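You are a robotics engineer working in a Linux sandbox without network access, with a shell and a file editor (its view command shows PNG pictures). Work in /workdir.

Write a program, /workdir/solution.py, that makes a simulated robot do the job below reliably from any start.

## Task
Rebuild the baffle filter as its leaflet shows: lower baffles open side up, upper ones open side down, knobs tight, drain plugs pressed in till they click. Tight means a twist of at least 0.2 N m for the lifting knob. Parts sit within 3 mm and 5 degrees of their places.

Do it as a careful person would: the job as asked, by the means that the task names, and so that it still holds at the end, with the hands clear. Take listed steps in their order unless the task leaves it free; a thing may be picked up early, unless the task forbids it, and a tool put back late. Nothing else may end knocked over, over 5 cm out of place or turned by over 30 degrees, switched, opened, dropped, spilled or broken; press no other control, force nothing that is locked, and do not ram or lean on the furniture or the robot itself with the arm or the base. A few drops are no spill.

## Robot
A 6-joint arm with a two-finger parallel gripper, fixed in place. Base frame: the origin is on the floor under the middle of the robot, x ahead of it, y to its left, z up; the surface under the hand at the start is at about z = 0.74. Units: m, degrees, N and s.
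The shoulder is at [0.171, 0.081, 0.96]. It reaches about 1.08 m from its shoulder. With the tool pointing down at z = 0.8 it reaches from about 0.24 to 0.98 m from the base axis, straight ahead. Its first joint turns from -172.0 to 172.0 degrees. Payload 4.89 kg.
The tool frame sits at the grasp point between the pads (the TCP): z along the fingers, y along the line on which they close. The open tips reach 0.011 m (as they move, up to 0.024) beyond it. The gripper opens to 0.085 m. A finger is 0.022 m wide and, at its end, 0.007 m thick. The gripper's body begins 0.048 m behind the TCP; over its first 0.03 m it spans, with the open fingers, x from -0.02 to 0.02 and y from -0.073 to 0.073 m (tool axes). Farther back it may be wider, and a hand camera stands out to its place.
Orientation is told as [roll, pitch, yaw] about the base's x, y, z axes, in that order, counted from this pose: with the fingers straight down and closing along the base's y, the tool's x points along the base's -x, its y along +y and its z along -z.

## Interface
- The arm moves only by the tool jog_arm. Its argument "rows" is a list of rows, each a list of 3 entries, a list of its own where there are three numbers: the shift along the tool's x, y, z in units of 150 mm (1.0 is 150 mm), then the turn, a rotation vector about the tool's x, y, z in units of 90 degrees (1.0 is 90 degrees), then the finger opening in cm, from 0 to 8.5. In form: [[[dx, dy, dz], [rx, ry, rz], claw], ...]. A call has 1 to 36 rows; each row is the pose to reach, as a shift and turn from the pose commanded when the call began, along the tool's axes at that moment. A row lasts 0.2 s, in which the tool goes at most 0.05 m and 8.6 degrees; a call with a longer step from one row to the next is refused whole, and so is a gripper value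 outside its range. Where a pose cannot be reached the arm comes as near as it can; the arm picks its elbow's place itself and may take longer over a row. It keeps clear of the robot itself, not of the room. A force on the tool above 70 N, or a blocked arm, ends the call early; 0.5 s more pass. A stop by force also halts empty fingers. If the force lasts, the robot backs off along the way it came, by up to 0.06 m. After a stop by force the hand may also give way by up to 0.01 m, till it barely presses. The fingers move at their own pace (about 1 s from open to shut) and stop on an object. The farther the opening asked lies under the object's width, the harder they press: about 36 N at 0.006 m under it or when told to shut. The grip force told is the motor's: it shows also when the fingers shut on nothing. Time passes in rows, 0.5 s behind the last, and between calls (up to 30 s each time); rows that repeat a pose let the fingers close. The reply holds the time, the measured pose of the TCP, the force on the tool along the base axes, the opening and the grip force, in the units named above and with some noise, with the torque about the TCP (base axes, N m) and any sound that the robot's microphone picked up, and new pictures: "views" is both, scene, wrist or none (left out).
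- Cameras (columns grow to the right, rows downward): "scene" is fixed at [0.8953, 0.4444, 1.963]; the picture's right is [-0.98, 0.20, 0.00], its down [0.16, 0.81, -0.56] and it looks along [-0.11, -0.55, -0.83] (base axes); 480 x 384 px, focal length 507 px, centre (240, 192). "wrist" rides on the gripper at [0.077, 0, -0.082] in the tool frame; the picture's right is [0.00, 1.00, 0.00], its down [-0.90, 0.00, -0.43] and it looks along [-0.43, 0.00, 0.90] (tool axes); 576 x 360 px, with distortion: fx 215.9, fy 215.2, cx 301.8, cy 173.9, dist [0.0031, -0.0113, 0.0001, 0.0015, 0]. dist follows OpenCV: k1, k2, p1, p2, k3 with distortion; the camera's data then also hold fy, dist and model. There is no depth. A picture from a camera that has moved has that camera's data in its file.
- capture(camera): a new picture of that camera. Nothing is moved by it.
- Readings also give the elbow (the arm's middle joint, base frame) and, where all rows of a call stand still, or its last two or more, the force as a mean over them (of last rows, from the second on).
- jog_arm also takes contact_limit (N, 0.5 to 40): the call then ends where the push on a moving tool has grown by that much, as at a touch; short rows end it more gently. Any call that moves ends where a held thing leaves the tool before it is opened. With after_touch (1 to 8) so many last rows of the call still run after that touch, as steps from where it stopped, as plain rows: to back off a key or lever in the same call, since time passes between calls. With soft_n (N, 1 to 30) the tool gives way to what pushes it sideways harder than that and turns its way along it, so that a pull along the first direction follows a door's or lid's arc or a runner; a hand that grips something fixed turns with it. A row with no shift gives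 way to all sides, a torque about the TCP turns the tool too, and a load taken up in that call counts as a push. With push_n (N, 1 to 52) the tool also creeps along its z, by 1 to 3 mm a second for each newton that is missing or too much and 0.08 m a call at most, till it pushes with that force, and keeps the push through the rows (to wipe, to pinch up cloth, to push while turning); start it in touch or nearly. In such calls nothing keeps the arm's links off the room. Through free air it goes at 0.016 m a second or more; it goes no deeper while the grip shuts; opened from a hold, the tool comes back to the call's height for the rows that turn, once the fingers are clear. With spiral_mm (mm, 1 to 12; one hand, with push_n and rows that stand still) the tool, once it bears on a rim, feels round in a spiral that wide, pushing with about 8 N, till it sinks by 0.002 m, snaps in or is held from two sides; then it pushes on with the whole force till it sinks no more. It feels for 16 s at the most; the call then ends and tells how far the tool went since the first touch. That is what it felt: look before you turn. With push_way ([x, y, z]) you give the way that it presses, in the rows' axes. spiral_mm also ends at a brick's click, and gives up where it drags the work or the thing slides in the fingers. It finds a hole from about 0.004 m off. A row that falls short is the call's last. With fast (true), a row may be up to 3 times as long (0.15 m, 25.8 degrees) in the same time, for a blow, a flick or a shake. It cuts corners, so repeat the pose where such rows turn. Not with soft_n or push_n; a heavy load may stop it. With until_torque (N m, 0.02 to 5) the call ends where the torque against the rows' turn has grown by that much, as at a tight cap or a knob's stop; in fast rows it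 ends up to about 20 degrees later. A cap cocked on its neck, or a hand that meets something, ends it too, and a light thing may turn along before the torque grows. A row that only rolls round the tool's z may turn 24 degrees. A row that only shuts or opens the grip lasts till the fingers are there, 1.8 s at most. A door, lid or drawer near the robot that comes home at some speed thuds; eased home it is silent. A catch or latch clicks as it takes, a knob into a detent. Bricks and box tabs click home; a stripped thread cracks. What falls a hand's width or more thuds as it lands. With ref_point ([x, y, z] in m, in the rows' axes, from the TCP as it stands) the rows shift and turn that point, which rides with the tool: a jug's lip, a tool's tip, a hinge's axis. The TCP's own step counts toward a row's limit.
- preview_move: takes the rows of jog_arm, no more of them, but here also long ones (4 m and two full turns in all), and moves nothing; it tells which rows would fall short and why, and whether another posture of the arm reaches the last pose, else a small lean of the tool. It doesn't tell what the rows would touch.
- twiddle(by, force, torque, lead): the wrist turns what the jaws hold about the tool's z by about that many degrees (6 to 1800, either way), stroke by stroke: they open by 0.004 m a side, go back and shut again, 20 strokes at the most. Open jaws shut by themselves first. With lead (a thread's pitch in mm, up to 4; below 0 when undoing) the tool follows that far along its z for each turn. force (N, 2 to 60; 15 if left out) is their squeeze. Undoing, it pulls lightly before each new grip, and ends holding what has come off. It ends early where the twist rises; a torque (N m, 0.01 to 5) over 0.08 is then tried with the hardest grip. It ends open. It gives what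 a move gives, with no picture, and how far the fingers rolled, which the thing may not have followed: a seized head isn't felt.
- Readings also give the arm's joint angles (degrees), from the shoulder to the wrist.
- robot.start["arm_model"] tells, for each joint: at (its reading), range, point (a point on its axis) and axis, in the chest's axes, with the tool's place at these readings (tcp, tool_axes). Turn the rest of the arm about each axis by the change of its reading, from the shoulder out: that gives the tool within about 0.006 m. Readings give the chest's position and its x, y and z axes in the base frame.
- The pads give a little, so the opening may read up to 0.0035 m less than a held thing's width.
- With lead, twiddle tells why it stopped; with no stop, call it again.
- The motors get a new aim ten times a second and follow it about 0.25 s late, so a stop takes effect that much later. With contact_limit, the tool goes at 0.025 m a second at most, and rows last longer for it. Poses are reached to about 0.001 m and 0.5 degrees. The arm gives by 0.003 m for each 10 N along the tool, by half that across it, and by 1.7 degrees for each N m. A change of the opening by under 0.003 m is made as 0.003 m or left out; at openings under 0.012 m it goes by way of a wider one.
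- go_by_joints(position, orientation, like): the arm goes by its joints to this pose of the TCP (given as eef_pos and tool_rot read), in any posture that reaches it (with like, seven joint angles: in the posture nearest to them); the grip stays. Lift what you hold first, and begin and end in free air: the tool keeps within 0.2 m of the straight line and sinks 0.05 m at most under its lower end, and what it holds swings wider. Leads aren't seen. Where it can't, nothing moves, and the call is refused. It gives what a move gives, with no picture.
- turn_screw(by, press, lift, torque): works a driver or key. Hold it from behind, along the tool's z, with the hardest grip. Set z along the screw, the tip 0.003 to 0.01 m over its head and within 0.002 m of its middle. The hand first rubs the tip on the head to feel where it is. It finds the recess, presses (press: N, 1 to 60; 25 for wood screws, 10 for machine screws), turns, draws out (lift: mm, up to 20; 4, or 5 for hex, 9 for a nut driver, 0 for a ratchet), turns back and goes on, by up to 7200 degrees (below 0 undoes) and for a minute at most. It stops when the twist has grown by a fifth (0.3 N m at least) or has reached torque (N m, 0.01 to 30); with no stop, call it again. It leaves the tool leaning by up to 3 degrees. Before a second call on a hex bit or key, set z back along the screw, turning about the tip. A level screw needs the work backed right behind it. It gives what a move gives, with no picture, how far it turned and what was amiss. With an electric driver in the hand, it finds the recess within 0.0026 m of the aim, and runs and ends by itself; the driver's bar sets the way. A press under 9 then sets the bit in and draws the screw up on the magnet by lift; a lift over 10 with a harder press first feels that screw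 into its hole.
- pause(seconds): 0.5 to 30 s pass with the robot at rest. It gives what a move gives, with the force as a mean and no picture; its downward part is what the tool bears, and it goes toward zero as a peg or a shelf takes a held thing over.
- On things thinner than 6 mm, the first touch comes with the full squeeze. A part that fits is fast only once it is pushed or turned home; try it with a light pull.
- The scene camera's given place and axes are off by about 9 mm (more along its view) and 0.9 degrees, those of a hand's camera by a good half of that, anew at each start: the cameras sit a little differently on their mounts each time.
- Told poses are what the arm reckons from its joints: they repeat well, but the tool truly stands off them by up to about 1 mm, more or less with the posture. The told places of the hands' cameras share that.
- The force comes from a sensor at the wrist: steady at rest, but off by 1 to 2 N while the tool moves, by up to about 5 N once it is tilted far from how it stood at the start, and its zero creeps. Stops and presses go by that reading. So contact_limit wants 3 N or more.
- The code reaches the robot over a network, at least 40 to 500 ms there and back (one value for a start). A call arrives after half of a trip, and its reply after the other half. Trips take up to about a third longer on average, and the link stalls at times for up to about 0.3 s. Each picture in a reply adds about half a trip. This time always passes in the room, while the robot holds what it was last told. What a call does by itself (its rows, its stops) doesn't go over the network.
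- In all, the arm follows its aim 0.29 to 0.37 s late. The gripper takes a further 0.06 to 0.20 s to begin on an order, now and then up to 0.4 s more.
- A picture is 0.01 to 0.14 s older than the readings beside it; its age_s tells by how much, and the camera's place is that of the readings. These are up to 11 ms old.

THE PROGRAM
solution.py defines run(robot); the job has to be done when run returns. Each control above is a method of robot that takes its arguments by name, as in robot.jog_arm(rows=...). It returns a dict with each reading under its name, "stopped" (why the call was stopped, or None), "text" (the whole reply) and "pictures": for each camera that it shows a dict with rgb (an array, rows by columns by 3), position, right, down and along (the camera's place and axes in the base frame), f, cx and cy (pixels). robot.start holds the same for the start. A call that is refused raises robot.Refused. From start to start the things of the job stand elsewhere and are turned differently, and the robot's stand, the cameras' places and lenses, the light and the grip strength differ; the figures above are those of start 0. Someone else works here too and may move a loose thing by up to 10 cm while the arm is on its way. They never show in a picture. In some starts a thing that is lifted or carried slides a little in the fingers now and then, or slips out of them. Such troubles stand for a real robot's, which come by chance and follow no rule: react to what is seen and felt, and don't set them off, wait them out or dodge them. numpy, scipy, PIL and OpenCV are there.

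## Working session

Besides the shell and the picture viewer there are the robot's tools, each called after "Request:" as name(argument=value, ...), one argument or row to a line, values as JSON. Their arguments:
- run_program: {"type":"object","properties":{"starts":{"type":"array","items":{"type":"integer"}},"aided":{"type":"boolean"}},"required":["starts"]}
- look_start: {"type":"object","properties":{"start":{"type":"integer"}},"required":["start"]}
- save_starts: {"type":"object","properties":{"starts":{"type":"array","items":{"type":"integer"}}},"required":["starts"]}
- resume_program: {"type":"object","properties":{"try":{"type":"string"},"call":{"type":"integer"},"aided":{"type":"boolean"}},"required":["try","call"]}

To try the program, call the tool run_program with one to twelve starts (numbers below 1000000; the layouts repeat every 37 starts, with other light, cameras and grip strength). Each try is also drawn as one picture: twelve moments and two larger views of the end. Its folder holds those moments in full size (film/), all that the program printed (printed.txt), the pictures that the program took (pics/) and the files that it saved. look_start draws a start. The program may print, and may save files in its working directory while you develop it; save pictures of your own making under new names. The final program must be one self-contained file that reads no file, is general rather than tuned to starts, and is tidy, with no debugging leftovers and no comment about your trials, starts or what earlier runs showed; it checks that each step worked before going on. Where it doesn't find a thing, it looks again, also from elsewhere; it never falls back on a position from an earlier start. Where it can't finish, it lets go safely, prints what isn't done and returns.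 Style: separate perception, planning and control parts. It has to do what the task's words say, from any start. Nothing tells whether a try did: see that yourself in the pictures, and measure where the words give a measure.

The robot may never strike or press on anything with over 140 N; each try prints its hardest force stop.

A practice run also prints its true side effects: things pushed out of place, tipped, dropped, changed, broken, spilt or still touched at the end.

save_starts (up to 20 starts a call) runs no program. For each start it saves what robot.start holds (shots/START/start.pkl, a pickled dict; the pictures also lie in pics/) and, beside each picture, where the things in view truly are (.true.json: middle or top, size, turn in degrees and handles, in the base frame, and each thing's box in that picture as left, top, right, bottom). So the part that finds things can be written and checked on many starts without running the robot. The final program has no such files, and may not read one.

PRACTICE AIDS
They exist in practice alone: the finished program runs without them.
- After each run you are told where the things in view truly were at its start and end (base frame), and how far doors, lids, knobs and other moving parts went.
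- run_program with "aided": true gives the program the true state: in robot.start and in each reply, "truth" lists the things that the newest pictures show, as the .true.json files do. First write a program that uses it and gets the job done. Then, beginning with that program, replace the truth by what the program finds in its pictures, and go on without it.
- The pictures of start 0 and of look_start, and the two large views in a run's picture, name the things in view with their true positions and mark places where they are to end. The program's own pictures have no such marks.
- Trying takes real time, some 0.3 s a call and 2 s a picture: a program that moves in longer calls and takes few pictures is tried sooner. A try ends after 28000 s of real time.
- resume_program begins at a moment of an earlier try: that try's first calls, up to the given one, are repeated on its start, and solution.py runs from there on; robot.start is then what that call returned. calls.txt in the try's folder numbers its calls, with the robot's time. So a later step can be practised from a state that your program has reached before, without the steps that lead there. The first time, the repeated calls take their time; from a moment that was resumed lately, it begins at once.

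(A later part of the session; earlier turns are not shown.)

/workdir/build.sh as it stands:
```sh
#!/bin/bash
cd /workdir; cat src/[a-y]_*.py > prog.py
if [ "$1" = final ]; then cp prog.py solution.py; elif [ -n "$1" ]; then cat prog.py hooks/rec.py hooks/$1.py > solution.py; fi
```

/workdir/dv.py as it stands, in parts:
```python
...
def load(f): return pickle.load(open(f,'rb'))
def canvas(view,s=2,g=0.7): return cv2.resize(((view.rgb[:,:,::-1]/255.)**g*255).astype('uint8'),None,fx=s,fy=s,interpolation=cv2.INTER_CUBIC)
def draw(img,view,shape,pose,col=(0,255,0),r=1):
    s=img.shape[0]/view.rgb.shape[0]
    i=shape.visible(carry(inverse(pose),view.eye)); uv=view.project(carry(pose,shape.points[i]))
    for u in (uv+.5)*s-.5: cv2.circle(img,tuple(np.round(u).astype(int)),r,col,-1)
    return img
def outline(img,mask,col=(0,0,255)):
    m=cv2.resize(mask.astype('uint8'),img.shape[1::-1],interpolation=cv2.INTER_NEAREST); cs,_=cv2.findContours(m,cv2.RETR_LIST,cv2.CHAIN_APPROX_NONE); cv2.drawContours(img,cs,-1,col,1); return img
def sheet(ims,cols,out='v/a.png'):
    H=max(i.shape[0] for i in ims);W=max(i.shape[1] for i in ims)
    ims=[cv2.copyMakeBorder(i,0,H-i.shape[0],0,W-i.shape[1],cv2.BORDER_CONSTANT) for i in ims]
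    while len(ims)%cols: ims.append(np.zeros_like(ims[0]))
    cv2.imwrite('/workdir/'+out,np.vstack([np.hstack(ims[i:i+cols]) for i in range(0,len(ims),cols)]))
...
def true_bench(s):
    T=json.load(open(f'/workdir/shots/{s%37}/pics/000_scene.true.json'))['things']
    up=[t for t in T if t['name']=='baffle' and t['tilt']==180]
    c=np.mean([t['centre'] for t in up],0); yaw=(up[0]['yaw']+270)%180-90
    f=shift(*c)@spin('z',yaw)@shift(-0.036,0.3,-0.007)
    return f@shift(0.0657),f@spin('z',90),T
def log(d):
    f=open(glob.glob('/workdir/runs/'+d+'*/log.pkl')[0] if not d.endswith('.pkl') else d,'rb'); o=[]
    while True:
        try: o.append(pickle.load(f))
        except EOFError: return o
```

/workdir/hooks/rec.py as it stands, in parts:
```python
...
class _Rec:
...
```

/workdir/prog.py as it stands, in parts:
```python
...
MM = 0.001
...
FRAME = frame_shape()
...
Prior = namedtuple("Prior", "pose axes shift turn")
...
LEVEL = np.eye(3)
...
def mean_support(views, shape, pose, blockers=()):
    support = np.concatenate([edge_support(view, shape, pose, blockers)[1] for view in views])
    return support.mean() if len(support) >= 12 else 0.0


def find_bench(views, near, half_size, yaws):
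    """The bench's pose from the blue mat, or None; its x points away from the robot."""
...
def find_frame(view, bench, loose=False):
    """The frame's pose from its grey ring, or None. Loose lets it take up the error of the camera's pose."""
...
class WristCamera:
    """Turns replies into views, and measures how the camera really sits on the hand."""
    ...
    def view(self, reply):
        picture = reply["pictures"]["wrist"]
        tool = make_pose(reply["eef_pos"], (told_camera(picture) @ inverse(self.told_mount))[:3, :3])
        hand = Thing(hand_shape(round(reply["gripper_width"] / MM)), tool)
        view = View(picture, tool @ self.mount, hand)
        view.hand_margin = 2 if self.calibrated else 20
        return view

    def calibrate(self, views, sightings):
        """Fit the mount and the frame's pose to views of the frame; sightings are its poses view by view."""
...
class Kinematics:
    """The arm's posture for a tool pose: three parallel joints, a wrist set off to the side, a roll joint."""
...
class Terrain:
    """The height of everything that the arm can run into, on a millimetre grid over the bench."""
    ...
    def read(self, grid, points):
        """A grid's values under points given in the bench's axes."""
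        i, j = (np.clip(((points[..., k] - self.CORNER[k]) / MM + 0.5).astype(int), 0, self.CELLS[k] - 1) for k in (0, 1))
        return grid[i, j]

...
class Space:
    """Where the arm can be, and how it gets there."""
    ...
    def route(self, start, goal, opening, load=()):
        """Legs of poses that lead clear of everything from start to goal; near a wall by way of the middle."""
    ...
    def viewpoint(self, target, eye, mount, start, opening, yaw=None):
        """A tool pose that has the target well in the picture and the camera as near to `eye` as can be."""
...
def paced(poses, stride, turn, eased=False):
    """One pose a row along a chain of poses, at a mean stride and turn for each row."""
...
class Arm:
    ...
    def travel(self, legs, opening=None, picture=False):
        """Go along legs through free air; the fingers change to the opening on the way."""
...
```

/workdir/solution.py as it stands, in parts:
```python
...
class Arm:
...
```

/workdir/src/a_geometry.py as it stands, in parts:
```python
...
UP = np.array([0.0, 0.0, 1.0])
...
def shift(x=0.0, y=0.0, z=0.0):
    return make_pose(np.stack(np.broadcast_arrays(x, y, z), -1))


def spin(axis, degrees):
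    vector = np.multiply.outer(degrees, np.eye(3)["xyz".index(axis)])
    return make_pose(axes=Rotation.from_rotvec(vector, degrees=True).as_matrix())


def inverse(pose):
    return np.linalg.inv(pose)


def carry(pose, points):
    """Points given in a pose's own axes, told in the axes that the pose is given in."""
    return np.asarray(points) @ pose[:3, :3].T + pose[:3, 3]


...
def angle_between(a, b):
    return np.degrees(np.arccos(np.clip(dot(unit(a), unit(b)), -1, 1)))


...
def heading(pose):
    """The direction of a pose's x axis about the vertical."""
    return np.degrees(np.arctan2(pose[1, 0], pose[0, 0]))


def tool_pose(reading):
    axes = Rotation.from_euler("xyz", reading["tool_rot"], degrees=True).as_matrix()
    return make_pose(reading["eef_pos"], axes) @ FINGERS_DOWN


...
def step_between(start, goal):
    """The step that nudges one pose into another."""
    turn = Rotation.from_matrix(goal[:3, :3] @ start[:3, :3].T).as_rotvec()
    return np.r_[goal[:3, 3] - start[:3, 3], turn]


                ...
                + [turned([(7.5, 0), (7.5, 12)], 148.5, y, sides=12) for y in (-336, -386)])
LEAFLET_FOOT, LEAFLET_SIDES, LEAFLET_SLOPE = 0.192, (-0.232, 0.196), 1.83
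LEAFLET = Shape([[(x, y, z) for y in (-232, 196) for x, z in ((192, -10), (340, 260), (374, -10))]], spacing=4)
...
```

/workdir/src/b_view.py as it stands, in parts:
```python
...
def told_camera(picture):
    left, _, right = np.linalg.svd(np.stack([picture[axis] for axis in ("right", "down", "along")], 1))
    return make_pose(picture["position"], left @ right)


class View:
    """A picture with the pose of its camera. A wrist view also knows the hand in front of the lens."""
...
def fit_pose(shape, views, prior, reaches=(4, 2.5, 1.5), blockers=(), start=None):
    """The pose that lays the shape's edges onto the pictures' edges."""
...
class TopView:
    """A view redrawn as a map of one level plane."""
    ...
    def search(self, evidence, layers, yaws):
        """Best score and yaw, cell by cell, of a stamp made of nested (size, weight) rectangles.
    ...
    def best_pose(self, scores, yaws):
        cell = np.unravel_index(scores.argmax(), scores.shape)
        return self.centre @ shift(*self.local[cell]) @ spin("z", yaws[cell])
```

```bash
cd /workdir; cat src/g_space.py src/m_control.py; cat dv.py hooks/rec.py
```

```text
# =====================================================================================
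# Planning
# =====================================================================================

Posture = namedtuple("Posture", "reachable roll zero_roll joints")


class Kinematics:
    """The arm's posture for a tool pose: three parallel joints, a wrist set off to the side, a roll joint."""

    SIDE_OFFSET, WRIST_LINK, HAND_LENGTH = 0.134, 0.100, 0.242
    SPAN = (0.25, 0.810)
    ROLL_LIMIT = 170

    def __init__(self, start):
        self.shoulder = np.add(start["chest position"], start["arm_model"]["point"][0])

    def posture(self, tools):
        """Whether the poses can be reached, their last joint's angle and zero, and the wrist joints' places."""
        along, tool_x = tools[..., :3, 2], tools[..., :3, 0]
        wrist = tools[..., :3, 3] - self.HAND_LENGTH * along - self.shoulder
        radius = np.hypot(wrist[..., 0], wrist[..., 1])
        base = np.arctan2(wrist[..., 1], wrist[..., 0]) - np.arcsin(self.SIDE_OFFSET / np.maximum(radius, 0.15))
        side = np.stack([-np.sin(base), np.cos(base), np.zeros_like(base)], -1)
        zero_roll = unit(np.cross(side, along))
        link = wrist + self.WRIST_LINK * zero_roll
        forearm = link - self.SIDE_OFFSET * side
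        span = np.linalg.norm(forearm, axis=-1)
        roll = np.degrees(np.arctan2(dot(np.cross(zero_roll, tool_x), along), dot(zero_roll, tool_x)))
        reachable = ((span > self.SPAN[0]) & (span < self.SPAN[1]) & (radius > 0.3)
                     & (np.abs(roll) < self.ROLL_LIMIT) & (np.abs(dot(side, along)) < 0.9))
        return Posture(reachable, roll, zero_roll, np.stack([wrist, link, forearm], -2) + self.shoulder)

    def blend(self, start, goal, fractions):
        """Poses on the straight way between two, turned so that the last joint never passes its stop."""
        fractions = np.asarray(fractions)[:, None]
        tools = start + fractions[..., None] * (goal - start)
        along = tools[:, :3, 2] = unit(tools[:, :3, 2])
        first, last = self.posture(np.stack([start, goal])).roll
        roll, zero = np.radians(first + fractions * (last - first)), self.posture(tools).zero_roll
        tools[:, :3, 0] = zero * np.cos(roll) + np.cross(along, zero) * np.sin(roll)
        tools[:, :3, 1] = np.cross(along, tools[:, :3, 0])
        return tools

    def radius(self, positions):
        return np.linalg.norm((positions - self.shoulder)[..., :2], axis=-1)


def surface_points(solids, spacing):
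    """Points along the edges and the face diagonals of convex solids (mm in, metres out)."""
    points = []
    for corners in map(np.asarray, solids):
        for i, j in {tuple(sorted(pair)) for face in ConvexHull(corners).simplices for pair in zip(face, np.roll(face, 1))}:
            count = int(np.linalg.norm(corners[i] - corners[j]) / spacing) + 2
            points.append(np.linspace(corners[i], corners[j], count))
    points = np.vstack(points)
    return points[np.unique(np.round(points / (spacing / 2)), axis=0, return_index=True)[1]] * MM


@lru_cache(maxsize=None)
def hand_points(opening_mm):
    """Points on the fingertips and on the rest of the hand, in the tool's axes."""
    fingers = finger_solids(opening_mm * MM)
    tips = surface_points(fingers[:4], 4)
    tips = np.vstack([tips[tips[:, 2] > tip_depth(opening_mm * MM) - 30 * MM], np.vstack(fingers[:2]) * MM])
    return tips, surface_points(fingers[4:] + PALM + HAND_CAMERA + HAND_BLOCK, 24)


JOINT_BALL = 0.068 * unit(np.array([p for p in product((-1, 0, 1), (-1, 0, 1), (-1, 0)) if any(p)], float))


class Terrain:
    """The height of everything that the arm can run into, on a millimetre grid over the bench."""

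    CORNER, CELLS = np.array([-0.50, -0.70]), (950, 1450)

    def __init__(self, bench, things):
        self.bench, self.into_bench = bench, inverse(bench)
        layer = np.full(self.CELLS, -MAT_THICKNESS, np.float32)
        solids = [carry(self.into_bench @ thing.pose, corners)
                  for thing in (Thing(MAT, bench), Thing(HOLDERS, bench), *things) for corners in thing.shape.corners]
        for corners in sorted(solids, key=lambda corners: corners[:, 2].max()):
            outline = np.round((corners[:, 1::-1] - self.CORNER[::-1]) / MM).astype(np.int32)
            cv2.fillConvexPoly(layer, cv2.convexHull(outline), float(corners[:, 2].max()))
        self.heights = np.maximum(layer, self.room())

    @classmethod
    @lru_cache(maxsize=None)
    def room(cls):
        """Table, leaflet and walls."""
        x, y = (cls.CORNER[k] + np.arange(cls.CELLS[k]) * MM for k in (0, 1))
        x, y = x[:, None], y[None]
        leaflet = np.clip((x - LEAFLET_FOOT) * LEAFLET_SLOPE, 0, 0.28) * (y > LEAFLET_SIDES[0]) * (y < LEAFLET_SIDES[1])
        return np.where((x > BACK_WALL) | (y < RIGHT_WALL), 3.0, leaflet - MAT_THICKNESS).astype(np.float32)

    @cached_property
    def tight(self):
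        return cv2.dilate(self.heights, np.ones((3, 3), np.uint8))

    @cached_property
    def wide(self):
        return cv2.dilate(self.heights, np.ones((19, 19), np.uint8))

    @cached_property
    def room_around(self):
        """Each cell's distance from the nearest thing, step or table edge."""
        level = self.heights[::3, ::3]
        steps = cv2.morphologyEx(level, cv2.MORPH_GRADIENT, np.ones((3, 3), np.uint8)) > MM
        free = (level < MM) & ~steps
        free[:int((TABLE_FRONT - self.CORNER[0]) / MM / 3)] = False
        free[:, int((TABLE_LEFT - self.CORNER[1]) / MM / 3):] = False
        room = cv2.distanceTransform(free.astype(np.uint8), cv2.DIST_L2, 3) * 3 * MM
        return room.repeat(3, 0).repeat(3, 1)

    def read(self, grid, points):
        """A grid's values under points given in the bench's axes."""
        i, j = (np.clip(((points[..., k] - self.CORNER[k]) / MM + 0.5).astype(int), 0, self.CELLS[k] - 1) for k in (0, 1))
        return grid[i, j]

    def under(self, grid, points):
        return self.read(grid, carry(self.into_bench, points))

    def height_under(self, points):
        return self.under(self.heights, points) + self.bench[2, 3]

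    def gap(self, grid, poses, points, floor=-1.0):
        """For each pose, the least height of its points over a grid."""
        poses = self.into_bench @ poses
        placed = points @ poses[:, :3, :3].transpose(0, 2, 1) + poses[:, None, :3, 3]
        return (placed[..., 2] - np.maximum(self.read(grid, placed), floor)).min(1)


class Space:
    """Where the arm can be, and how it gets there."""

    TIP_GAP, BULK_GAP, TRAVEL_GAP = 1.2 * MM, 4 * MM, 14 * MM
    UNSEEN = 20 * MM    # on its way the hand stays over anything this high that may have been put down

    def __init__(self, kinematics, terrain):
        self.kinematics, self.terrain = kinematics, terrain

    def joint_gap(self, posture):
        balls = make_pose(posture.joints.reshape(-1, 3))
        return self.terrain.gap(self.terrain.wide, balls, JOINT_BALL).reshape(-1, 3).min(1)

    def fits(self, tools, openings, tips=True):
        """Which tool poses can be reached without touching anything, at each of the given openings."""
        terrain = self.terrain
        posture = self.kinematics.posture(tools)
        good = posture.reachable & (self.joint_gap(posture) > self.BULK_GAP)
        for opening in openings:
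            tip_points, bulk_points = hand_points(round(opening / MM))
            if tips:
                good[good] = terrain.gap(terrain.tight, tools[good], tip_points) > self.TIP_GAP
            good[good] = terrain.gap(terrain.wide, tools[good], bulk_points) > self.BULK_GAP
        return good

    def lift_needed(self, tools, opening, load=()):
        """How far each pose has to be raised to be safe for travel."""
        points = np.vstack([*hand_points(round(opening / MM)), *load])
        gaps = self.terrain.gap(self.terrain.wide, tools, points, floor=self.UNSEEN)
        return np.maximum(self.TRAVEL_GAP - np.minimum(gaps, self.joint_gap(self.kinematics.posture(tools))), 0)

    def arch(self, start, goal, opening, load):
        """The straight way between two poses, bent up over what lies between; None if that fails."""
        fractions = np.linspace(0, 1, 49)
        tools = self.kinematics.blend(start, goal, fractions)
        lift = self.lift_needed(tools, opening, load)
        if lift.max() > 0.2:
            return None
        corners = np.r_[np.c_[fractions, lift], [(0, -1), (1, -1)]]
        top = np.sort([i for i in ConvexHull(corners).vertices if i < len(lift)])
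        tools[:, 2, 3] += np.interp(fractions, fractions[top], lift[top])
        return tools

    def route(self, start, goal, opening, load=()):
        """Legs of poses that lead clear of everything from start to goal; near a wall by way of the middle."""
        arches = [self.arch(start, goal, opening, load)]
        if arches[0] is None:
            middle = carry(self.terrain.bench, (-0.1, 0, 0.16))
            stops = [start, *(self.upright_at(middle, pose) for pose in (start, goal)), goal]
            arches = [self.arch(a, b, opening, load) for a, b in zip(stops, stops[1:])]
            if any(arch is None for arch in arches):
                return None
        legs, here = [], start
        for arch in arches:
            legs += [np.stack([here, arch[0]]), arch]
            here = arch[-1]
        return legs + [np.stack([here, goal])]

    def upright_at(self, position, like):
        """The pose at a position with the fingers down and the last joint as in another pose."""
        upright = make_pose(position) @ FINGERS_DOWN
        return upright @ spin("z", self.kinematics.posture(like).roll - self.kinematics.posture(upright).roll)

    def viewpoint(self, target, eye, mount, start, opening, yaw=None):
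        """A tool pose that has the target well in the picture and the camera as near to `eye` as can be."""
        yaws = np.arange(0, 360, 15) if yaw is None else [yaw]
        axes = np.array([spin("z", a) @ FINGERS_DOWN @ spin("y", b) for a in yaws for b in (0, 12, 24, 36, 48)])
        inward = unit((carry(self.terrain.bench, (-0.25, 0, 0)) - eye) * (1, 1, 0))
        back = np.repeat(np.arange(0, 0.31, 0.03), len(axes))
        axes = np.tile(axes, (len(back) // len(axes), 1, 1))
        cameras = make_pose(eye + back[:, None] * inward, (axes @ mount)[:, :3, :3])
        tools = cameras @ inverse(mount)
        sight = np.einsum("nij,ni->nj", cameras[:, :3, :3], target - cameras[:, :3, 3])
        sideways, downward = np.degrees(np.arctan2(sight[:, :2], sight[:, 2:])).T
        turn = self.kinematics.posture(tools).roll - self.kinematics.posture(start).roll
        costs = back / 0.03 + (sideways / 18) ** 2 + ((downward + 14) / 8) ** 2 + np.abs(turn) / 60
        order = np.argsort(costs)[:600]
        order = order[self.fits(tools[order], [opening])]
        order = order[self.lift_needed(tools[order], opening) == 0]
        return tools[order[0]] if len(order) else None


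# =====================================================================================
# Control
# =====================================================================================

FULLY_OPEN = 0.085


class Interrupted(Exception):
    """A move ended before its goal."""


def turn_between(a, b):
    cosine = (np.einsum("...ij,...ij", a[..., :3, :3], b[..., :3, :3]) - 1) / 2
    return np.degrees(np.arccos(np.clip(cosine, -1, 1)))


def paced(poses, stride, turn, eased=False):
    """One pose a row along a chain of poses, at a mean stride and turn for each row."""
    efforts = np.maximum(distance(poses[:-1], poses[1:]) / stride, turn_between(poses[:-1], poses[1:]) / turn)
    marks = np.r_[0, np.cumsum(efforts + 1e-9)]
    if marks[-1] < 0.004:
        return []
    count = int(np.ceil(marks[-1]))
    shares = np.arange(1, count + 1) / count
    if eased:
        shares = shares * shares * (3 - 2 * shares)
    rows = []
    for place in np.interp(shares * marks[-1], marks, np.arange(len(poses))):
        i = min(int(place), len(poses) - 2)
        rows.append(nudged(poses[i], step_between(poses[i], poses[i + 1]) * (place - i)))
    return rows


class Arm:
    """Sends poses to the robot and keeps track of the pose last commanded."""

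    def __init__(self, robot):
        self.robot, self.reading = robot, robot.start
        self.aim, self.opening = self.tool, min(robot.start["gripper_width"], FULLY_OPEN)

    @property
    def tool(self):
        return tool_pose(self.reading)

    @property
    def width(self):
        return self.reading["gripper_width"]

    @property
    def force(self):
        return np.array(self.reading.get("mean force", self.reading["force"]))

    @property
    def roll(self):
        return self.reading["joint angles"][-1]

    def jog(self, rows, **options):
        """One call; rows are (shift, rotation vector, opening) from the commanded pose, in the tool's axes."""
        table = [[[float(x) / 0.15 for x in move], [float(x) / 90 for x in turn], float(opening) * 100]
                 for move, turn, opening in rows]
        self.reading = self.robot.jog_arm(rows=table, **options)
        move, turn, self.opening = rows[-1]
        self.aim = self.aim @ make_pose(move, Rotation.from_rotvec(turn, degrees=True).as_matrix())
        if self.reading["stopped"]:
            self.aim = self.tool
        return self.reading

    def follow(self, steps, picture=False, **options):
        """Go through (pose, opening) steps, a row each. Tells why it stopped early, or None."""
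        steps = list(steps) + [steps[-1]] * (2 if picture else 0)
        while steps:
            rows, into_tool = [], inverse(self.aim)
            while steps and len(rows) < 36 and (not rows or turn_between(self.aim, steps[0][0]) < 150):
                pose, opening = steps.pop(0)
                local = into_tool @ pose
                rows.append((local[:3, 3], Rotation.from_matrix(local[:3, :3]).as_rotvec(degrees=True), opening))
            views = {"views": "wrist"} if picture and not steps else {}
            if self.jog(rows, **options, **views)["stopped"]:
                return self.reading["stopped"]
        return None

    def travel(self, legs, opening=None, picture=False):
        """Go along legs through free air; the fingers change to the opening on the way."""
        opening = self.opening if opening is None else opening
        poses = [pose for leg in legs for pose in paced(leg, 0.05, 14, eased=True)] or [legs[-1][-1]]
        stop = self.follow([(pose, opening) for pose in poses], picture, fast=True)
        if stop:
            raise Interrupted(stop)
        self.aim = nudged(self.aim, 0.3 * step_between(self.aim, self.tool))

    def line(self, poses, stride, opening=None):
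        """Steps along straight lines from the commanded pose through the given ones."""
        opening = self.opening if opening is None else opening
        legs = [paced(np.stack(pair), stride, 6) for pair in zip([self.aim, *poses], poses)]
        return [(pose, opening) for leg in legs for pose in leg] or [(poses[-1], opening)]

    def feel(self, poses, force):
        """Creep through the poses till something pushes back; tells whether it did."""
        return self.follow(self.line(poses, 5 * MM), contact_limit=force) is not None

    def grip(self, opening):
        self.follow([(self.aim, opening)])
        return self.width

    def hold_still(self):
        """Stand still for a picture."""
        if self.follow([(self.aim, self.opening)], picture=True):
            self.follow([(self.aim, self.opening)], picture=True)
from prog import *
import pickle,glob,time,json,sys
np.set_printoptions(precision=4,suppress=True,linewidth=200)
def load(f): return pickle.load(open(f,'rb'))
def canvas(view,s=2,g=0.7): return cv2.resize(((view.rgb[:,:,::-1]/255.)**g*255).astype('uint8'),None,fx=s,fy=s,interpolation=cv2.INTER_CUBIC)
def draw(img,view,shape,pose,col=(0,255,0),r=1):
    s=img.shape[0]/view.rgb.shape[0]
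    i=shape.visible(carry(inverse(pose),view.eye)); uv=view.project(carry(pose,shape.points[i]))
    for u in (uv+.5)*s-.5: cv2.circle(img,tuple(np.round(u).astype(int)),r,col,-1)
    return img
def outline(img,mask,col=(0,0,255)):
    m=cv2.resize(mask.astype('uint8'),img.shape[1::-1],interpolation=cv2.INTER_NEAREST); cs,_=cv2.findContours(m,cv2.RETR_LIST,cv2.CHAIN_APPROX_NONE); cv2.drawContours(img,cs,-1,col,1); return img
def sheet(ims,cols,out='v/a.png'):
    H=max(i.shape[0] for i in ims);W=max(i.shape[1] for i in ims)
    ims=[cv2.copyMakeBorder(i,0,H-i.shape[0],0,W-i.shape[1],cv2.BORDER_CONSTANT) for i in ims]
    while len(ims)%cols: ims.append(np.zeros_like(ims[0]))
    cv2.imwrite('/workdir/'+out,np.vstack([np.hstack(ims[i:i+cols]) for i in range(0,len(ims),cols)]))
def tool_of(r): return make_pose(r['eef_pos'],Rotation.from_euler('xyz',r['tool_rot'],degrees=True).as_matrix())@FINGERS_DOWN
def true_bench(s):
    T=json.load(open(f'/workdir/shots/{s%37}/pics/000_scene.true.json'))['things']
    up=[t for t in T if t['name']=='baffle' and t['tilt']==180]
    c=np.mean([t['centre'] for t in up],0); yaw=(up[0]['yaw']+270)%180-90
    f=shift(*c)@spin('z',yaw)@shift(-0.036,0.3,-0.007)
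    return f@shift(0.0657),f@spin('z',90),T
def log(d):
    f=open(glob.glob('/workdir/runs/'+d+'*/log.pkl')[0] if not d.endswith('.pkl') else d,'rb'); o=[]
    while True:
        try: o.append(pickle.load(f))
        except EOFError: return o


# ---- development recorder ----
import pickle as _pk, time as _tm
class _Rec:
    def __init__(s,robot): s._r=robot; s.start=robot.start; s.Refused=robot.Refused; s.n=0; s.f=open('log.pkl','wb'); _pk.dump(('start',{},robot.start),s.f)
    def __getattr__(s,name):
        fn=getattr(s._r,name)
        def call(**kw):
            r=fn(**kw); s.n+=1; _pk.dump((name,kw,r),s.f); s.f.flush(); return r
        return call
```

View /workdir/start0/pics/000_scene.png

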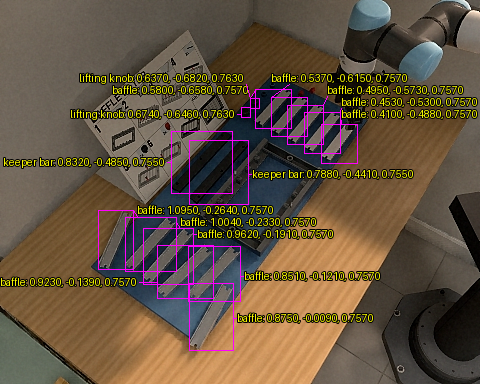

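```bash
cd /workdir; python3 - <<'E'
from dv import *
for s in (0,5,8,2):
    b,f,T=true_bench(s)
    print(s,'bench',b[:3,3],heading(b))
    for t in T:
        print('  ',t['name'],np.round(carry(inverse(b),t['centre'])*1000),t.get('yaw'),t.get('tilt'))
r=load('shots/0/start.pkl'); print(r.keys()); print(r['arm_model'])
E
ls runs runs/007_start5
```

```text
0 bench [ 0.7281 -0.3817  0.75  ] -45.00000000000001
   baffle [-160.  367.    7.] 143.0 0
   baffle [-97. 271.   7.] 130.0 0
   baffle [-34. 309.   7.] 128.0 0
   baffle [ 31. 300.   7.] -45.0 0
   baffle [ 90. 300.   7.] -45.0 0
   baffle [176. 343.   7.] -24.0 0
   baffle [-150. -300.    7.] 135.0 180
   baffle [ -90. -299.    7.] 135.0 180
   baffle [ -30. -300.    7.] 135.0 180
   baffle [  30. -300.    7.] 135.0 180
   baffle [  91. -300.    7.] 135.0 180
   keeper bar [84.  0.  5.] -135.0 0
   keeper bar [147.   0.   5.] 45.0 0
   lifting knob [ 149. -225.   13.] -135.0 0
   lifting knob [ 148. -277.   13.] -135.0 0
   drain plug [  26. -442.    8.] 143.0 88
5 bench [0.6847 0.145  0.75  ] 0.0
   baffle [-150.  300.    7.] 0.0 0
   baffle [-90. 300.   7.] 0.0 0
   baffle [-27. 367.   7.] -9.0 0
   baffle [ 30. 300.   7.] 0.0 0
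   baffle [ 90. 300.   7.] 0.0 0
   baffle [167. 365.   7.] -178.0 0
   baffle [-150. -300.    7.] -180.0 180
   baffle [ -90. -300.    7.] -180.0 180
   baffle [ -30. -300.    7.] -180.0 180
   baffle [  30. -300.    7.] -180.0 180
   baffle [  90. -300.    7.] -180.0 180
   keeper bar [84.  0.  5.] -90.0 0
   keeper bar [146.   0.   5.] 90.0 0
   lifting knob [ 126. -188.   13.] 4.0 0
   lifting knob [  69. -451.    3.] -164.0 0
   drain plug [ 155. -438.    8.] 132.0 90
8 bench [0.6347 0.145  0.75  ] 0.0
   baffle [-150.  300.    7.] 0.0 0
   baffle [-90. 300.   7.] 0.0 0
   baffle [-30. 300.   7.] 0.0 0
   baffle [ 22. 357.   7.] -174.0 0
   baffle [ 90. 300.   7.] 0.0 0
   baffle [150. 300.   7.] 0.0 0
   baffle [-150. -300.    7.] -180.0 180
   baffle [ -90. -300.    7.] -180.0 180
   baffle [ -30. -300.    7.] -180.0 180
   baffle [  30. -300.    7.] -180.0 180
   baffle [  90. -300.    7.] -180.0 180
   keeper bar [84.  0.  5.] -90.0 0
   keeper bar [146.   0.   5.] 90.0 0
   lifting knob [  90. -182.   13.] -10.0 0
   lifting knob [ 187. -511.    3.] -23.0 180
   drain plug [ -25. -429.    8.] -19.0 90
2 bench [ 0.6573 -0.4525  0.75  ] -45.00000000000001
   baffle [-149.  300.    7.] -45.0 0
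   baffle [-90. 300.   7.] -45.0 0
   baffle [-30. 300.   7.] -45.0 0
   baffle [ 31. 300.   7.] -45.0 0
   baffle [ 90. 300.   7.] -45.0 0
   baffle [196. 356.   4.] 124.0 13
   baffle [-150. -300.    7.] 135.0 180
   baffle [ -90. -300.    7.] 135.0 180
   baffle [ -30. -300.    7.] 135.0 180
   baffle [  31. -300.    7.] 135.0 180
   baffle [  90. -300.    7.] 135.0 180
   keeper bar [84.  0.  5.] -135.0 0
   keeper bar [147.   0.   5.] 45.0 0
   lifting knob [ 150. -192.   13.] -23.0 0
   lifting knob [ 134. -356.   13.] -11.0 74
   drain plug [ -68. -408.    8.] 132.0 90
dict_keys(['stopped', 'text', 'time_s', 'eef_pos', 'tool_rot', 'force', 'torque', 'gripper_width', 'grip_force', 'joint angles', 'elbow', 'chest position', 'chest axes', 'pictures', 'arm_model'])
{'at': [-53.82, 7.8, 0.0, 96.57, 104.38, 90.01, -53.84], 'range': [[-170.0, 170.0], [-95.0, 112.0], [0.0, 0.0], [2.0, 164.0], [-66.0, 273.0], [-170.0, 170.0], [-175.0, 175.0]], 'point': [[0.06, 0.0, 0.0], [0.1714, 0.0815, 0.0], [0.1714, 0.0815, 0.0], [0.0997, -0.0424, 0.4211], [0.3239, -0.3489, 0.3237], [0.4264, -0.2739, 0.3237], [0.4854, -0.3547, 0.2238]], 'axis': [[0.0, 0.0, 1.0], [0.8071, 0.5904, 0.0], [0.0, 0.0, 0.0], [0.8071, 0.5904, 0.0], [-0.8071, -0.5904, 0.0], [-0.5904, 0.8071, -0.0002], [0.0, -0.0002, -1.0]], 'slides': [False, False, False, False, False, False, False], 'tcp': [0.4854, -0.3547, 0.0817], 'tool_axes': [[-1.0, -0.0003, 0.0], [-0.0003, 1.0, -0.0002], [0.0, -0.0002, -1.0]]}
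runs:
003_start9
004_start5
005_start5
006_start42
006_start5
007_start5
008_start5

runs/007_start5:
calls.txt
film
film.png
pics
printed.txt
s01_hand.pkl
s01_hand_scene.png
s01_hand_wrist.png
s02_hand.pkl
s02_hand_scene.png
s02_hand_wrist.png
s03_hand.pkl
s03_hand_scene.png
s03_hand_wrist.png
s04_hand.pkl
s04_hand_scene.png
s04_hand_wrist.png
s05_hand.pkl
s05_hand_scene.png
s05_hand_wrist.png
s06_overplug.pkl
s06_overplug_wrist.png
s07_held.pkl
s07_held_wrist.png
s08_laid.pkl
s08_laid_wrist.png
s09_laid2.pkl
s09_laid2_wrist.png
s10_lean.pkl
s10_lean_scene.png
s10_lean_wrist.png
s11_gripped.pkl
s11_gripped_wrist.png
s12_held60.pkl
s12_held60_wrist.png
s13_hoverplug.pkl
s13_hoverplug_scene.png
s13_hoverplug_wrist.png
s14_inserted.pkl
s14_inserted_wrist.png
s15_released.pkl
s15_released_wrist.png
s16_overpress.pkl
s16_overpress_wrist.png
s17_pressed.pkl
s17_pressed_wrist.png
s18_after.pkl
s18_after_wrist.png
solution.py
```

```bash
cd /workdir; python3 - <<'E'
import re
p='src/a_geometry.py'; s=open(p).read()
s=s.replace("LEAFLET_FOOT, LEAFLET_SIDES, LEAFLET_SLOPE = 0.192, (-0.232, 0.196), 1.83","LEAFLET_FOOT, LEAFLET_SIDES, LEAFLET_SLOPE = 0.192, (-0.255, 0.225), 1.83")
open(p,'w').write(s)
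E
cat > hooks/survey.py <<'E'

def run(robot):
    import time
    robot=_Rec(robot)
    arm=Arm(robot); cam=WristCamera(robot.start); kin=Kinematics(robot.start)
    pic=robot.start['pictures']['scene']
    bench=find_bench([View(pic,told_camera(pic))],shift(0.55,0,0.75),(0.7,1.1),range(0,180,3))
    space=Space(kin,Terrain(bench,[]))
    def look(target,eye,yaw=None):
        goal=space.viewpoint(target,eye,cam.mount,arm.aim,0.085,yaw)
        if goal is None: print('no viewpoint',target); return None
        legs=space.route(arm.aim,goal,0.085)
        arm.travel(legs,0.085,picture=True)
        print('t',arm.reading['time_s'],'err',np.round(step_between(goal,arm.tool)*1000,1))
        return cam.view(arm.reading)
    views=[cam.view(robot.start)]
    target=carry(bench,(-0.0657,0,0.015))
    for turn in (90,0,-90):
        yaw=heading(bench)+turn
        eye=target+(spin('z',yaw)[:3,:3]@(-0.04,0,0.235))
        views.append(look(target,eye,yaw))
    views=[v for v in views if v is not None]
    found=[(v,find_frame(v,bench,True)) for v in views]
    print('sightings',[f is not None for v,f in found])
    found=[(v,f) for v,f in found if f is not None]
    frame=cam.calibrate([v for v,f in found],[f for v,f in found])
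    print('calibrated',cam.calibrated,np.round(step_between(cam.told_mount,cam.mount)*1000,1))
    for y in (-0.38,0.33):
        target=carry(bench,(0.01,y,0))
        look(target,target+carry(spin('z',heading(bench)),(-0.05,0,0.30)))
        target=carry(bench,(0.10,y*1.1,0))
        look(target,target+carry(spin('z',heading(bench)),(-0.03,0,0.19)))
E
./build.sh survey; python3 -c "
from dv import *
import solution
for s in range(37):
    r=load(f'shots/{s}/start.pkl'); cam=WristCamera(r); kin=Kinematics(r)
    bench=true_bench(s)[0]; space=Space(kin,Terrain(bench,[])); here=tool_pose(r); o=[]; t0=time.time()
    T=[(carry(bench,(-0.0657,0,0.015)),spin('z',heading(bench)+t)[:3,:3]@(-0.04,0,0.235),heading(bench)+t) for t in (90,0,-90)]
    for y in (-.38,.33):
        T+=[(carry(bench,(0.01,y,0)),bench[:3,:3]@(-.05,0,.3),None),(carry(bench,(0.1,y*1.1,0)),bench[:3,:3]@(-.03,0,.19),None)]
    for t,e,yaw in T:
        g=space.viewpoint(t,t+e,cam.mount,here,.085,yaw)
        if g is None: o.append(None); continue
        legs=space.route(here,g,.085); here=g
        o.append((round(np.linalg.norm((g@cam.mount)[:3,3]-t-e)*100),round(angle_between(g[:3,2],-UP)),None if legs is None else sum(len(paced(l,.05,14)) for l in legs)))
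    print(s,o,round(time.time()-t0,1))
" | head -20
```

```text
0 [(0, 0, 6), (0, 0, 7), (0, 0, 7), (0, 12, 8), (0, 24, 4), (0, 12, 15), (0, 12, 4)] 0.1
1 [(0, 0, 6), (0, 0, 7), (0, 0, 7), (0, 12, 8), (0, 24, 4), (0, 12, 15), (0, 12, 4)] 0.1
2 [(0, 0, 7), (0, 0, 7), (0, 0, 7), (0, 12, 8), (0, 24, 4), (0, 12, 15), (0, 12, 4)] 0.1
3 [(0, 0, 9), (0, 0, 7), (0, 0, 7), (0, 12, 8), (0, 24, 4), (0, 12, 15), (0, 12, 4)] 0.1
4 [(0, 0, 8), (0, 0, 7), (0, 0, 7), (0, 12, 8), (0, 12, 3), (0, 12, 15), (0, 12, 4)] 0.1
5 [(0, 0, 7), (0, 0, 7), (0, 0, 7), (0, 24, 8), (0, 24, 4), (0, 12, 15), (0, 12, 4)] 0.1
6 [(0, 0, 5), (0, 0, 7), (0, 0, 7), (0, 12, 8), (0, 24, 4), (0, 12, 15), (0, 12, 4)] 0.1
7 [(0, 0, 9), (0, 0, 7), (0, 0, 7), (0, 24, 8), (0, 24, 4), (0, 12, 15), (0, 12, 4)] 0.1
8 [(0, 0, 7), (0, 0, 7), (0, 0, 7), (0, 24, 8), (0, 24, 4), (0, 12, 15), (0, 12, 4)] 0.1
9 [(0, 0, 6), (0, 0, 7), (0, 0, 7), (0, 12, 8), (0, 12, 4), (0, 12, 15), (0, 12, 4)] 0.1
10 [(0, 0, 10), (0, 0, 7), (0, 0, 7), (0, 12, 8), (0, 12, 4), (0, 12, 16), (0, 12, 4)] 0.1
11 [(0, 0, 11), (0, 0, 7), (0, 0, 7), (0, 24, 8), (0, 24, 4), (0, 12, 15), (0, 12, 4)] 0.1
12 [(0, 0, 9), (0, 0, 7), (0, 0, 7), (0, 12, 8), (0, 12, 4), (0, 12, 15), (0, 12, 4)] 0.1
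13 [(0, 0, 6), (0, 0, 7), (0, 0, 7), (0, 12, 8), (0, 12, 4), (0, 12, 15), (0, 12, 4)] 0.1
14 [(0, 0, 8), (0, 0, 7), (0, 0, 7), (0, 24, 8), (0, 24, 4), (0, 12, 15), (0, 12, 4)] 0.1
15 [(0, 0, 7), (0, 0, 7), (0, 0, 7), (0, 24, 8), (0, 24, 4), (0, 12, 15), (0, 12, 4)] 0.1
16 [(0, 0, 8), (0, 0, 7), (0, 0, 7), (0, 12, 8), (0, 12, 4), (0, 12, 15), (0, 12, 4)] 0.1
17 [(0, 0, 7), (0, 0, 7), (0, 0, 7), (0, 12, 8), (0, 24, 4), (0, 12, 15), (0, 12, 4)] 0.1
18 [(0, 0, 7), (0, 0, 7), (0, 0, 7), (0, 24, 8), (0, 24, 4), (0, 12, 15), (0, 12, 4)] 0.1
19 [(0, 0, 6), (0, 0, 7), (0, 0, 7), (0, 12, 8), (0, 24, 4), (0, 12, 15), (0, 12, 4)] 0.1
```

Request:
run_program(
  starts=[0,2],
  aided=true,
)

```text
start 0: the program ran to its end; ended at 21 s after 7 calls; force stops 0; side effects: none; picture: runs/009_start0/film.png
truly, at the start (base frame, m): baffle middle [0.875, -0.009, 0.757], turned 143.0 degrees; baffle middle [0.851, -0.121, 0.757], turned 130.0 degrees; baffle middle [0.923, -0.139, 0.757], turned 128.0 degrees; baffle middle [0.962, -0.191, 0.757], turned -45.0 degrees; baffle middle [1.004, -0.233, 0.757], turned -45.0 degrees; baffle middle [1.095, -0.264, 0.757], turned -24.0 degrees; baffle middle [0.41, -0.488, 0.757], turned 135.0 degrees; baffle middle [0.453, -0.53, 0.757], turned 135.0 degrees; baffle middle [0.495, -0.573, 0.757], turned 135.0 degrees; baffle middle [0.537, -0.615, 0.757], turned 135.0 degrees; baffle middle [0.58, -0.658, 0.757], turned 135.0 degrees; keeper bar middle [0.788, -0.441, 0.755], turned -135.0 degrees; keeper bar middle [0.832, -0.485, 0.755], turned 45.0 degrees; lifting knob middle [0.674, -0.646, 0.763], turned -135.0 degrees; lifting knob middle [0.637, -0.682, 0.763], turned -135.0 degrees; drain plug middle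 [0.434, -0.713, 0.758], turned 143.0 degrees
truly, at the end (base frame, m): baffle middle [0.875, -0.009, 0.757], turned 143.0 degrees; baffle middle [0.851, -0.121, 0.757], turned 130.0 degrees; baffle middle [0.923, -0.139, 0.757], turned 128.0 degrees; baffle middle [0.962, -0.191, 0.757], turned -45.0 degrees; baffle middle [1.004, -0.233, 0.757], turned -45.0 degrees; baffle middle [1.095, -0.264, 0.757], turned -24.0 degrees; baffle middle [0.41, -0.488, 0.757], turned 135.0 degrees; baffle middle [0.453, -0.53, 0.757], turned 135.0 degrees; baffle middle [0.495, -0.573, 0.757], turned 135.0 degrees; baffle middle [0.537, -0.615, 0.757], turned 135.0 degrees; baffle middle [0.58, -0.658, 0.757], turned 135.0 degrees; keeper bar middle [0.788, -0.441, 0.755], turned -135.0 degrees; keeper bar middle [0.832, -0.485, 0.755], turned 45.0 degrees; lifting knob middle [0.674, -0.646, 0.763], turned -135.0 degrees; lifting knob middle [0.637, -0.682, 0.763], turned -135.0 degrees; filter board middle [0.728, -0.382, 0.75], turned -135.0 degrees
t 2.8 err [-0.3  0.2 -0.2  0.  -0.  -1.2]
t 5.4 err [-0.1 -0.2  0.1 -0.  -0.   0.5]
t 8.1 err [ 0.4 -0.4 -0.   1.3  1.2  0.5]
sightings [True, False, False, False]
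calibrated True [ -0.1  -0.1   4.6 -11.    2.4   0.2]
t 12.1 err [ 0.  -0.4  0.4  0.7  3.8  3.9]
t 14.2 err [ 0.5  0.2  0.2 -1.4  0.8  2.8]
t 18.5 err [ 0.4 -0.8  0.8 -3.  -1.7 -2.5]
t 20.6 err [ 0.2 -0.3  0.5 -1.5 -0.9 -2.1]

start 2: the program ran to its end; ended at 24 s after 7 calls; force stops 0; side effects: none; picture: runs/009_start2/film.png
truly, at the start (base frame, m): baffle middle [0.764, -0.135, 0.757], turned -45.0 degrees; baffle middle [0.806, -0.177, 0.757], turned -45.0 degrees; baffle middle [0.848, -0.219, 0.757], turned -45.0 degrees; baffle middle [0.891, -0.262, 0.757], turned -45.0 degrees; baffle middle [0.933, -0.304, 0.757], turned -45.0 degrees; baffle middle [1.048, -0.339, 0.754], turned 124.0 degrees; baffle middle [0.339, -0.559, 0.757], turned 135.0 degrees; baffle middle [0.382, -0.601, 0.757], turned 135.0 degrees; baffle middle [0.424, -0.644, 0.757], turned 135.0 degrees; baffle middle [0.467, -0.686, 0.757], turned 135.0 degrees; baffle middle [0.509, -0.728, 0.757], turned 135.0 degrees; keeper bar middle [0.717, -0.512, 0.755], turned -135.0 degrees; keeper bar middle [0.761, -0.556, 0.755], turned 45.0 degrees; lifting knob middle [0.628, -0.694, 0.763], turned -23.0 degrees; lifting knob middle [0.501, -0.799, 0.763], turned -11.0 degrees; drain plug middle [0.321, -0.693, 0.758], turned 132.0 degrees
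truly, at the end (base frame, m): baffle middle [0.764, -0.135, 0.757], turned -45.0 degrees; baffle middle [0.806, -0.177, 0.757], turned -45.0 degrees; baffle middle [0.848, -0.219, 0.757], turned -45.0 degrees; baffle middle [0.891, -0.262, 0.757], turned -45.0 degrees; baffle middle [0.933, -0.304, 0.757], turned -45.0 degrees; baffle middle [1.048, -0.339, 0.754], turned 124.0 degrees; baffle middle [0.339, -0.559, 0.757], turned 135.0 degrees; baffle middle [0.382, -0.601, 0.757], turned 135.0 degrees; baffle middle [0.424, -0.644, 0.757], turned 135.0 degrees; baffle middle [0.467, -0.686, 0.757], turned 135.0 degrees; baffle middle [0.509, -0.728, 0.757], turned 135.0 degrees; keeper bar middle [0.717, -0.512, 0.755], turned -135.0 degrees; keeper bar middle [0.761, -0.556, 0.755], turned 45.0 degrees; lifting knob middle [0.501, -0.799, 0.763], turned -11.0 degrees; drain plug middle [0.321, -0.693, 0.758], turned 132.0 degrees; drain plug middle [0.398, -0.882, 0.748], turned 13.0 degrees
t 3.3 err [ 0.2  0.3 -0.5  1.2  1.2 -3.5]
t 6.3 err [-0.2  0.3  0.2 -4.9 -0.   1.7]
t 9.4 err [ 0.1  0.  -0.2 -1.2 -1.2  3.5]
sightings [True, True, True, True]
calibrated True [-4.2  0.1 -6.3 12.5  0.   4.6]
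t 14.1 err [-0.5 -0.1  0.   1.2  2.1 -1.4]
t 16.6 err [-0.1  0.5 -0.1  3.1 -0.8 -0.3]
t 21.3 err [0.3 0.1 0.1 2.4 4.9 1.1]
t 23.8 err [ 0.1 -0.2 -0.1  1.2 -1.2  1.7]
```

```bash
cd /workdir; cat > t.py <<'E'
from dv import *
L=log('009_start0'); cam=WristCamera(L[0][2]); bench,frame,_=true_bench(0)
ims=[]
for n,k,r in L:
    v=cam.view(r); im=canvas(v,1)
    top = TopView(v, bench @ shift(z=14 * MM), (0.36, 0.42), 3 * MM)
    layers = [((0.250, 0.125), -0.3), ((0.328, 0.204), 1), ((0.362, 0.238), -0.7)]
    scores, yaws = top.search((top.draw(v.grey) - 0.4) * top.seen, layers, range(0, 180, 3))
    pose = top.best_pose(scores, yaws) @ shift(z=-14 * MM)
    p2=fit_pose(FRAME, [v], Prior(pose, LEVEL, (50, 50, 10), (1, 1, 10)), (8, 5, 3, 2, 1.5))
    print(np.round(step_between(frame,pose)[:3]*1000),np.round(step_between(frame,p2)[:3]*1000),mean_support([v],FRAME,p2),v.grain, len(r['truth']) if 'truth' in r else None)
    draw(im,v,FRAME,p2,r=0); outline(im,v.clear>0); ims.append(im)
sheet(ims,3)
print(L[4][2]['truth'])
E
python3 t.py | cut -c1-900
```

```text
[ 2. -2.  0.] [-2.  2.  5.] 0.6591571228434071 1.2206543684005737 16
[ 6. 11.  0.] [ 6. 10.  4.] 0.370575515357233 1.348254919052124 16
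[-9. -4.  0.] [-8. -2.  2.] 0.3294951108169921 1.171801209449768 16
[ -7. -10.   0.] [-6. -8.  4.] 0.34958392021179796 1.352444052696228 16
[-115. -288.    0.] [-113. -289.   -7.] 0.14753515974168763 1.1954989433288574 16
[-253. -273.    0.] [-252. -273.    4.] 0.09405911323894572 1.0882132053375244 16
[-7.  2.  0.] [-9. -5. -7.] 0.571716639331732 1.3731961250305176 16
[373.  30.   0.] [373.  30.   1.] 0.12819887958865475 1.3035253286361694 16
[{'name': 'baffle', 'centre': [0.875, -0.009, 0.757], 'size': [0.03, 0.17, 0.014], 'yaw': 143.0, 'tilt': 0, 'foot_top_z': [0.75, 0.764]}, {'name': 'baffle', 'centre': [0.851, -0.121, 0.757], 'size': [0.03, 0.17, 0.014], 'yaw': 130.0, 'tilt': 0, 'foot_top_z': [0.75, 0.764]}, {'name': 'baffle', 'centre': [0.923, -0.139, 0.757], 'size': [0.03, 0.17, 0.014], 'yaw': 128.0, 'tilt': 0, 'foot_top_z': [0.75, 0.764]}, {'name': 'baffle', 'centre': [0.962, -0.191, 0.757], 'size': [0.03, 0.17, 0.014], 'yaw': -45.0, 'tilt': 0, 'foot_top_z': [0.75, 0.764]}, {'name': 'baffle', 'centre': [1.004, -0.233, 0.757], 'size': [0.03, 0.17, 0.014], 'yaw': -45.0, 'tilt': 0, 'foot_top_z': [0.75, 0.764]}, {'name': 'baffle', 'centre': [1.095, -0.264, 0.757], 'size': [0.03, 0.17, 0.014], 'yaw': -24.0, 'tilt': 0, 'foot_top_z': [0.75, 0.764]}, {'name': 'baffle', 'centre': [0.41, -0.488, 0.757], 'size': [0.03, 0.17, 0.01
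```

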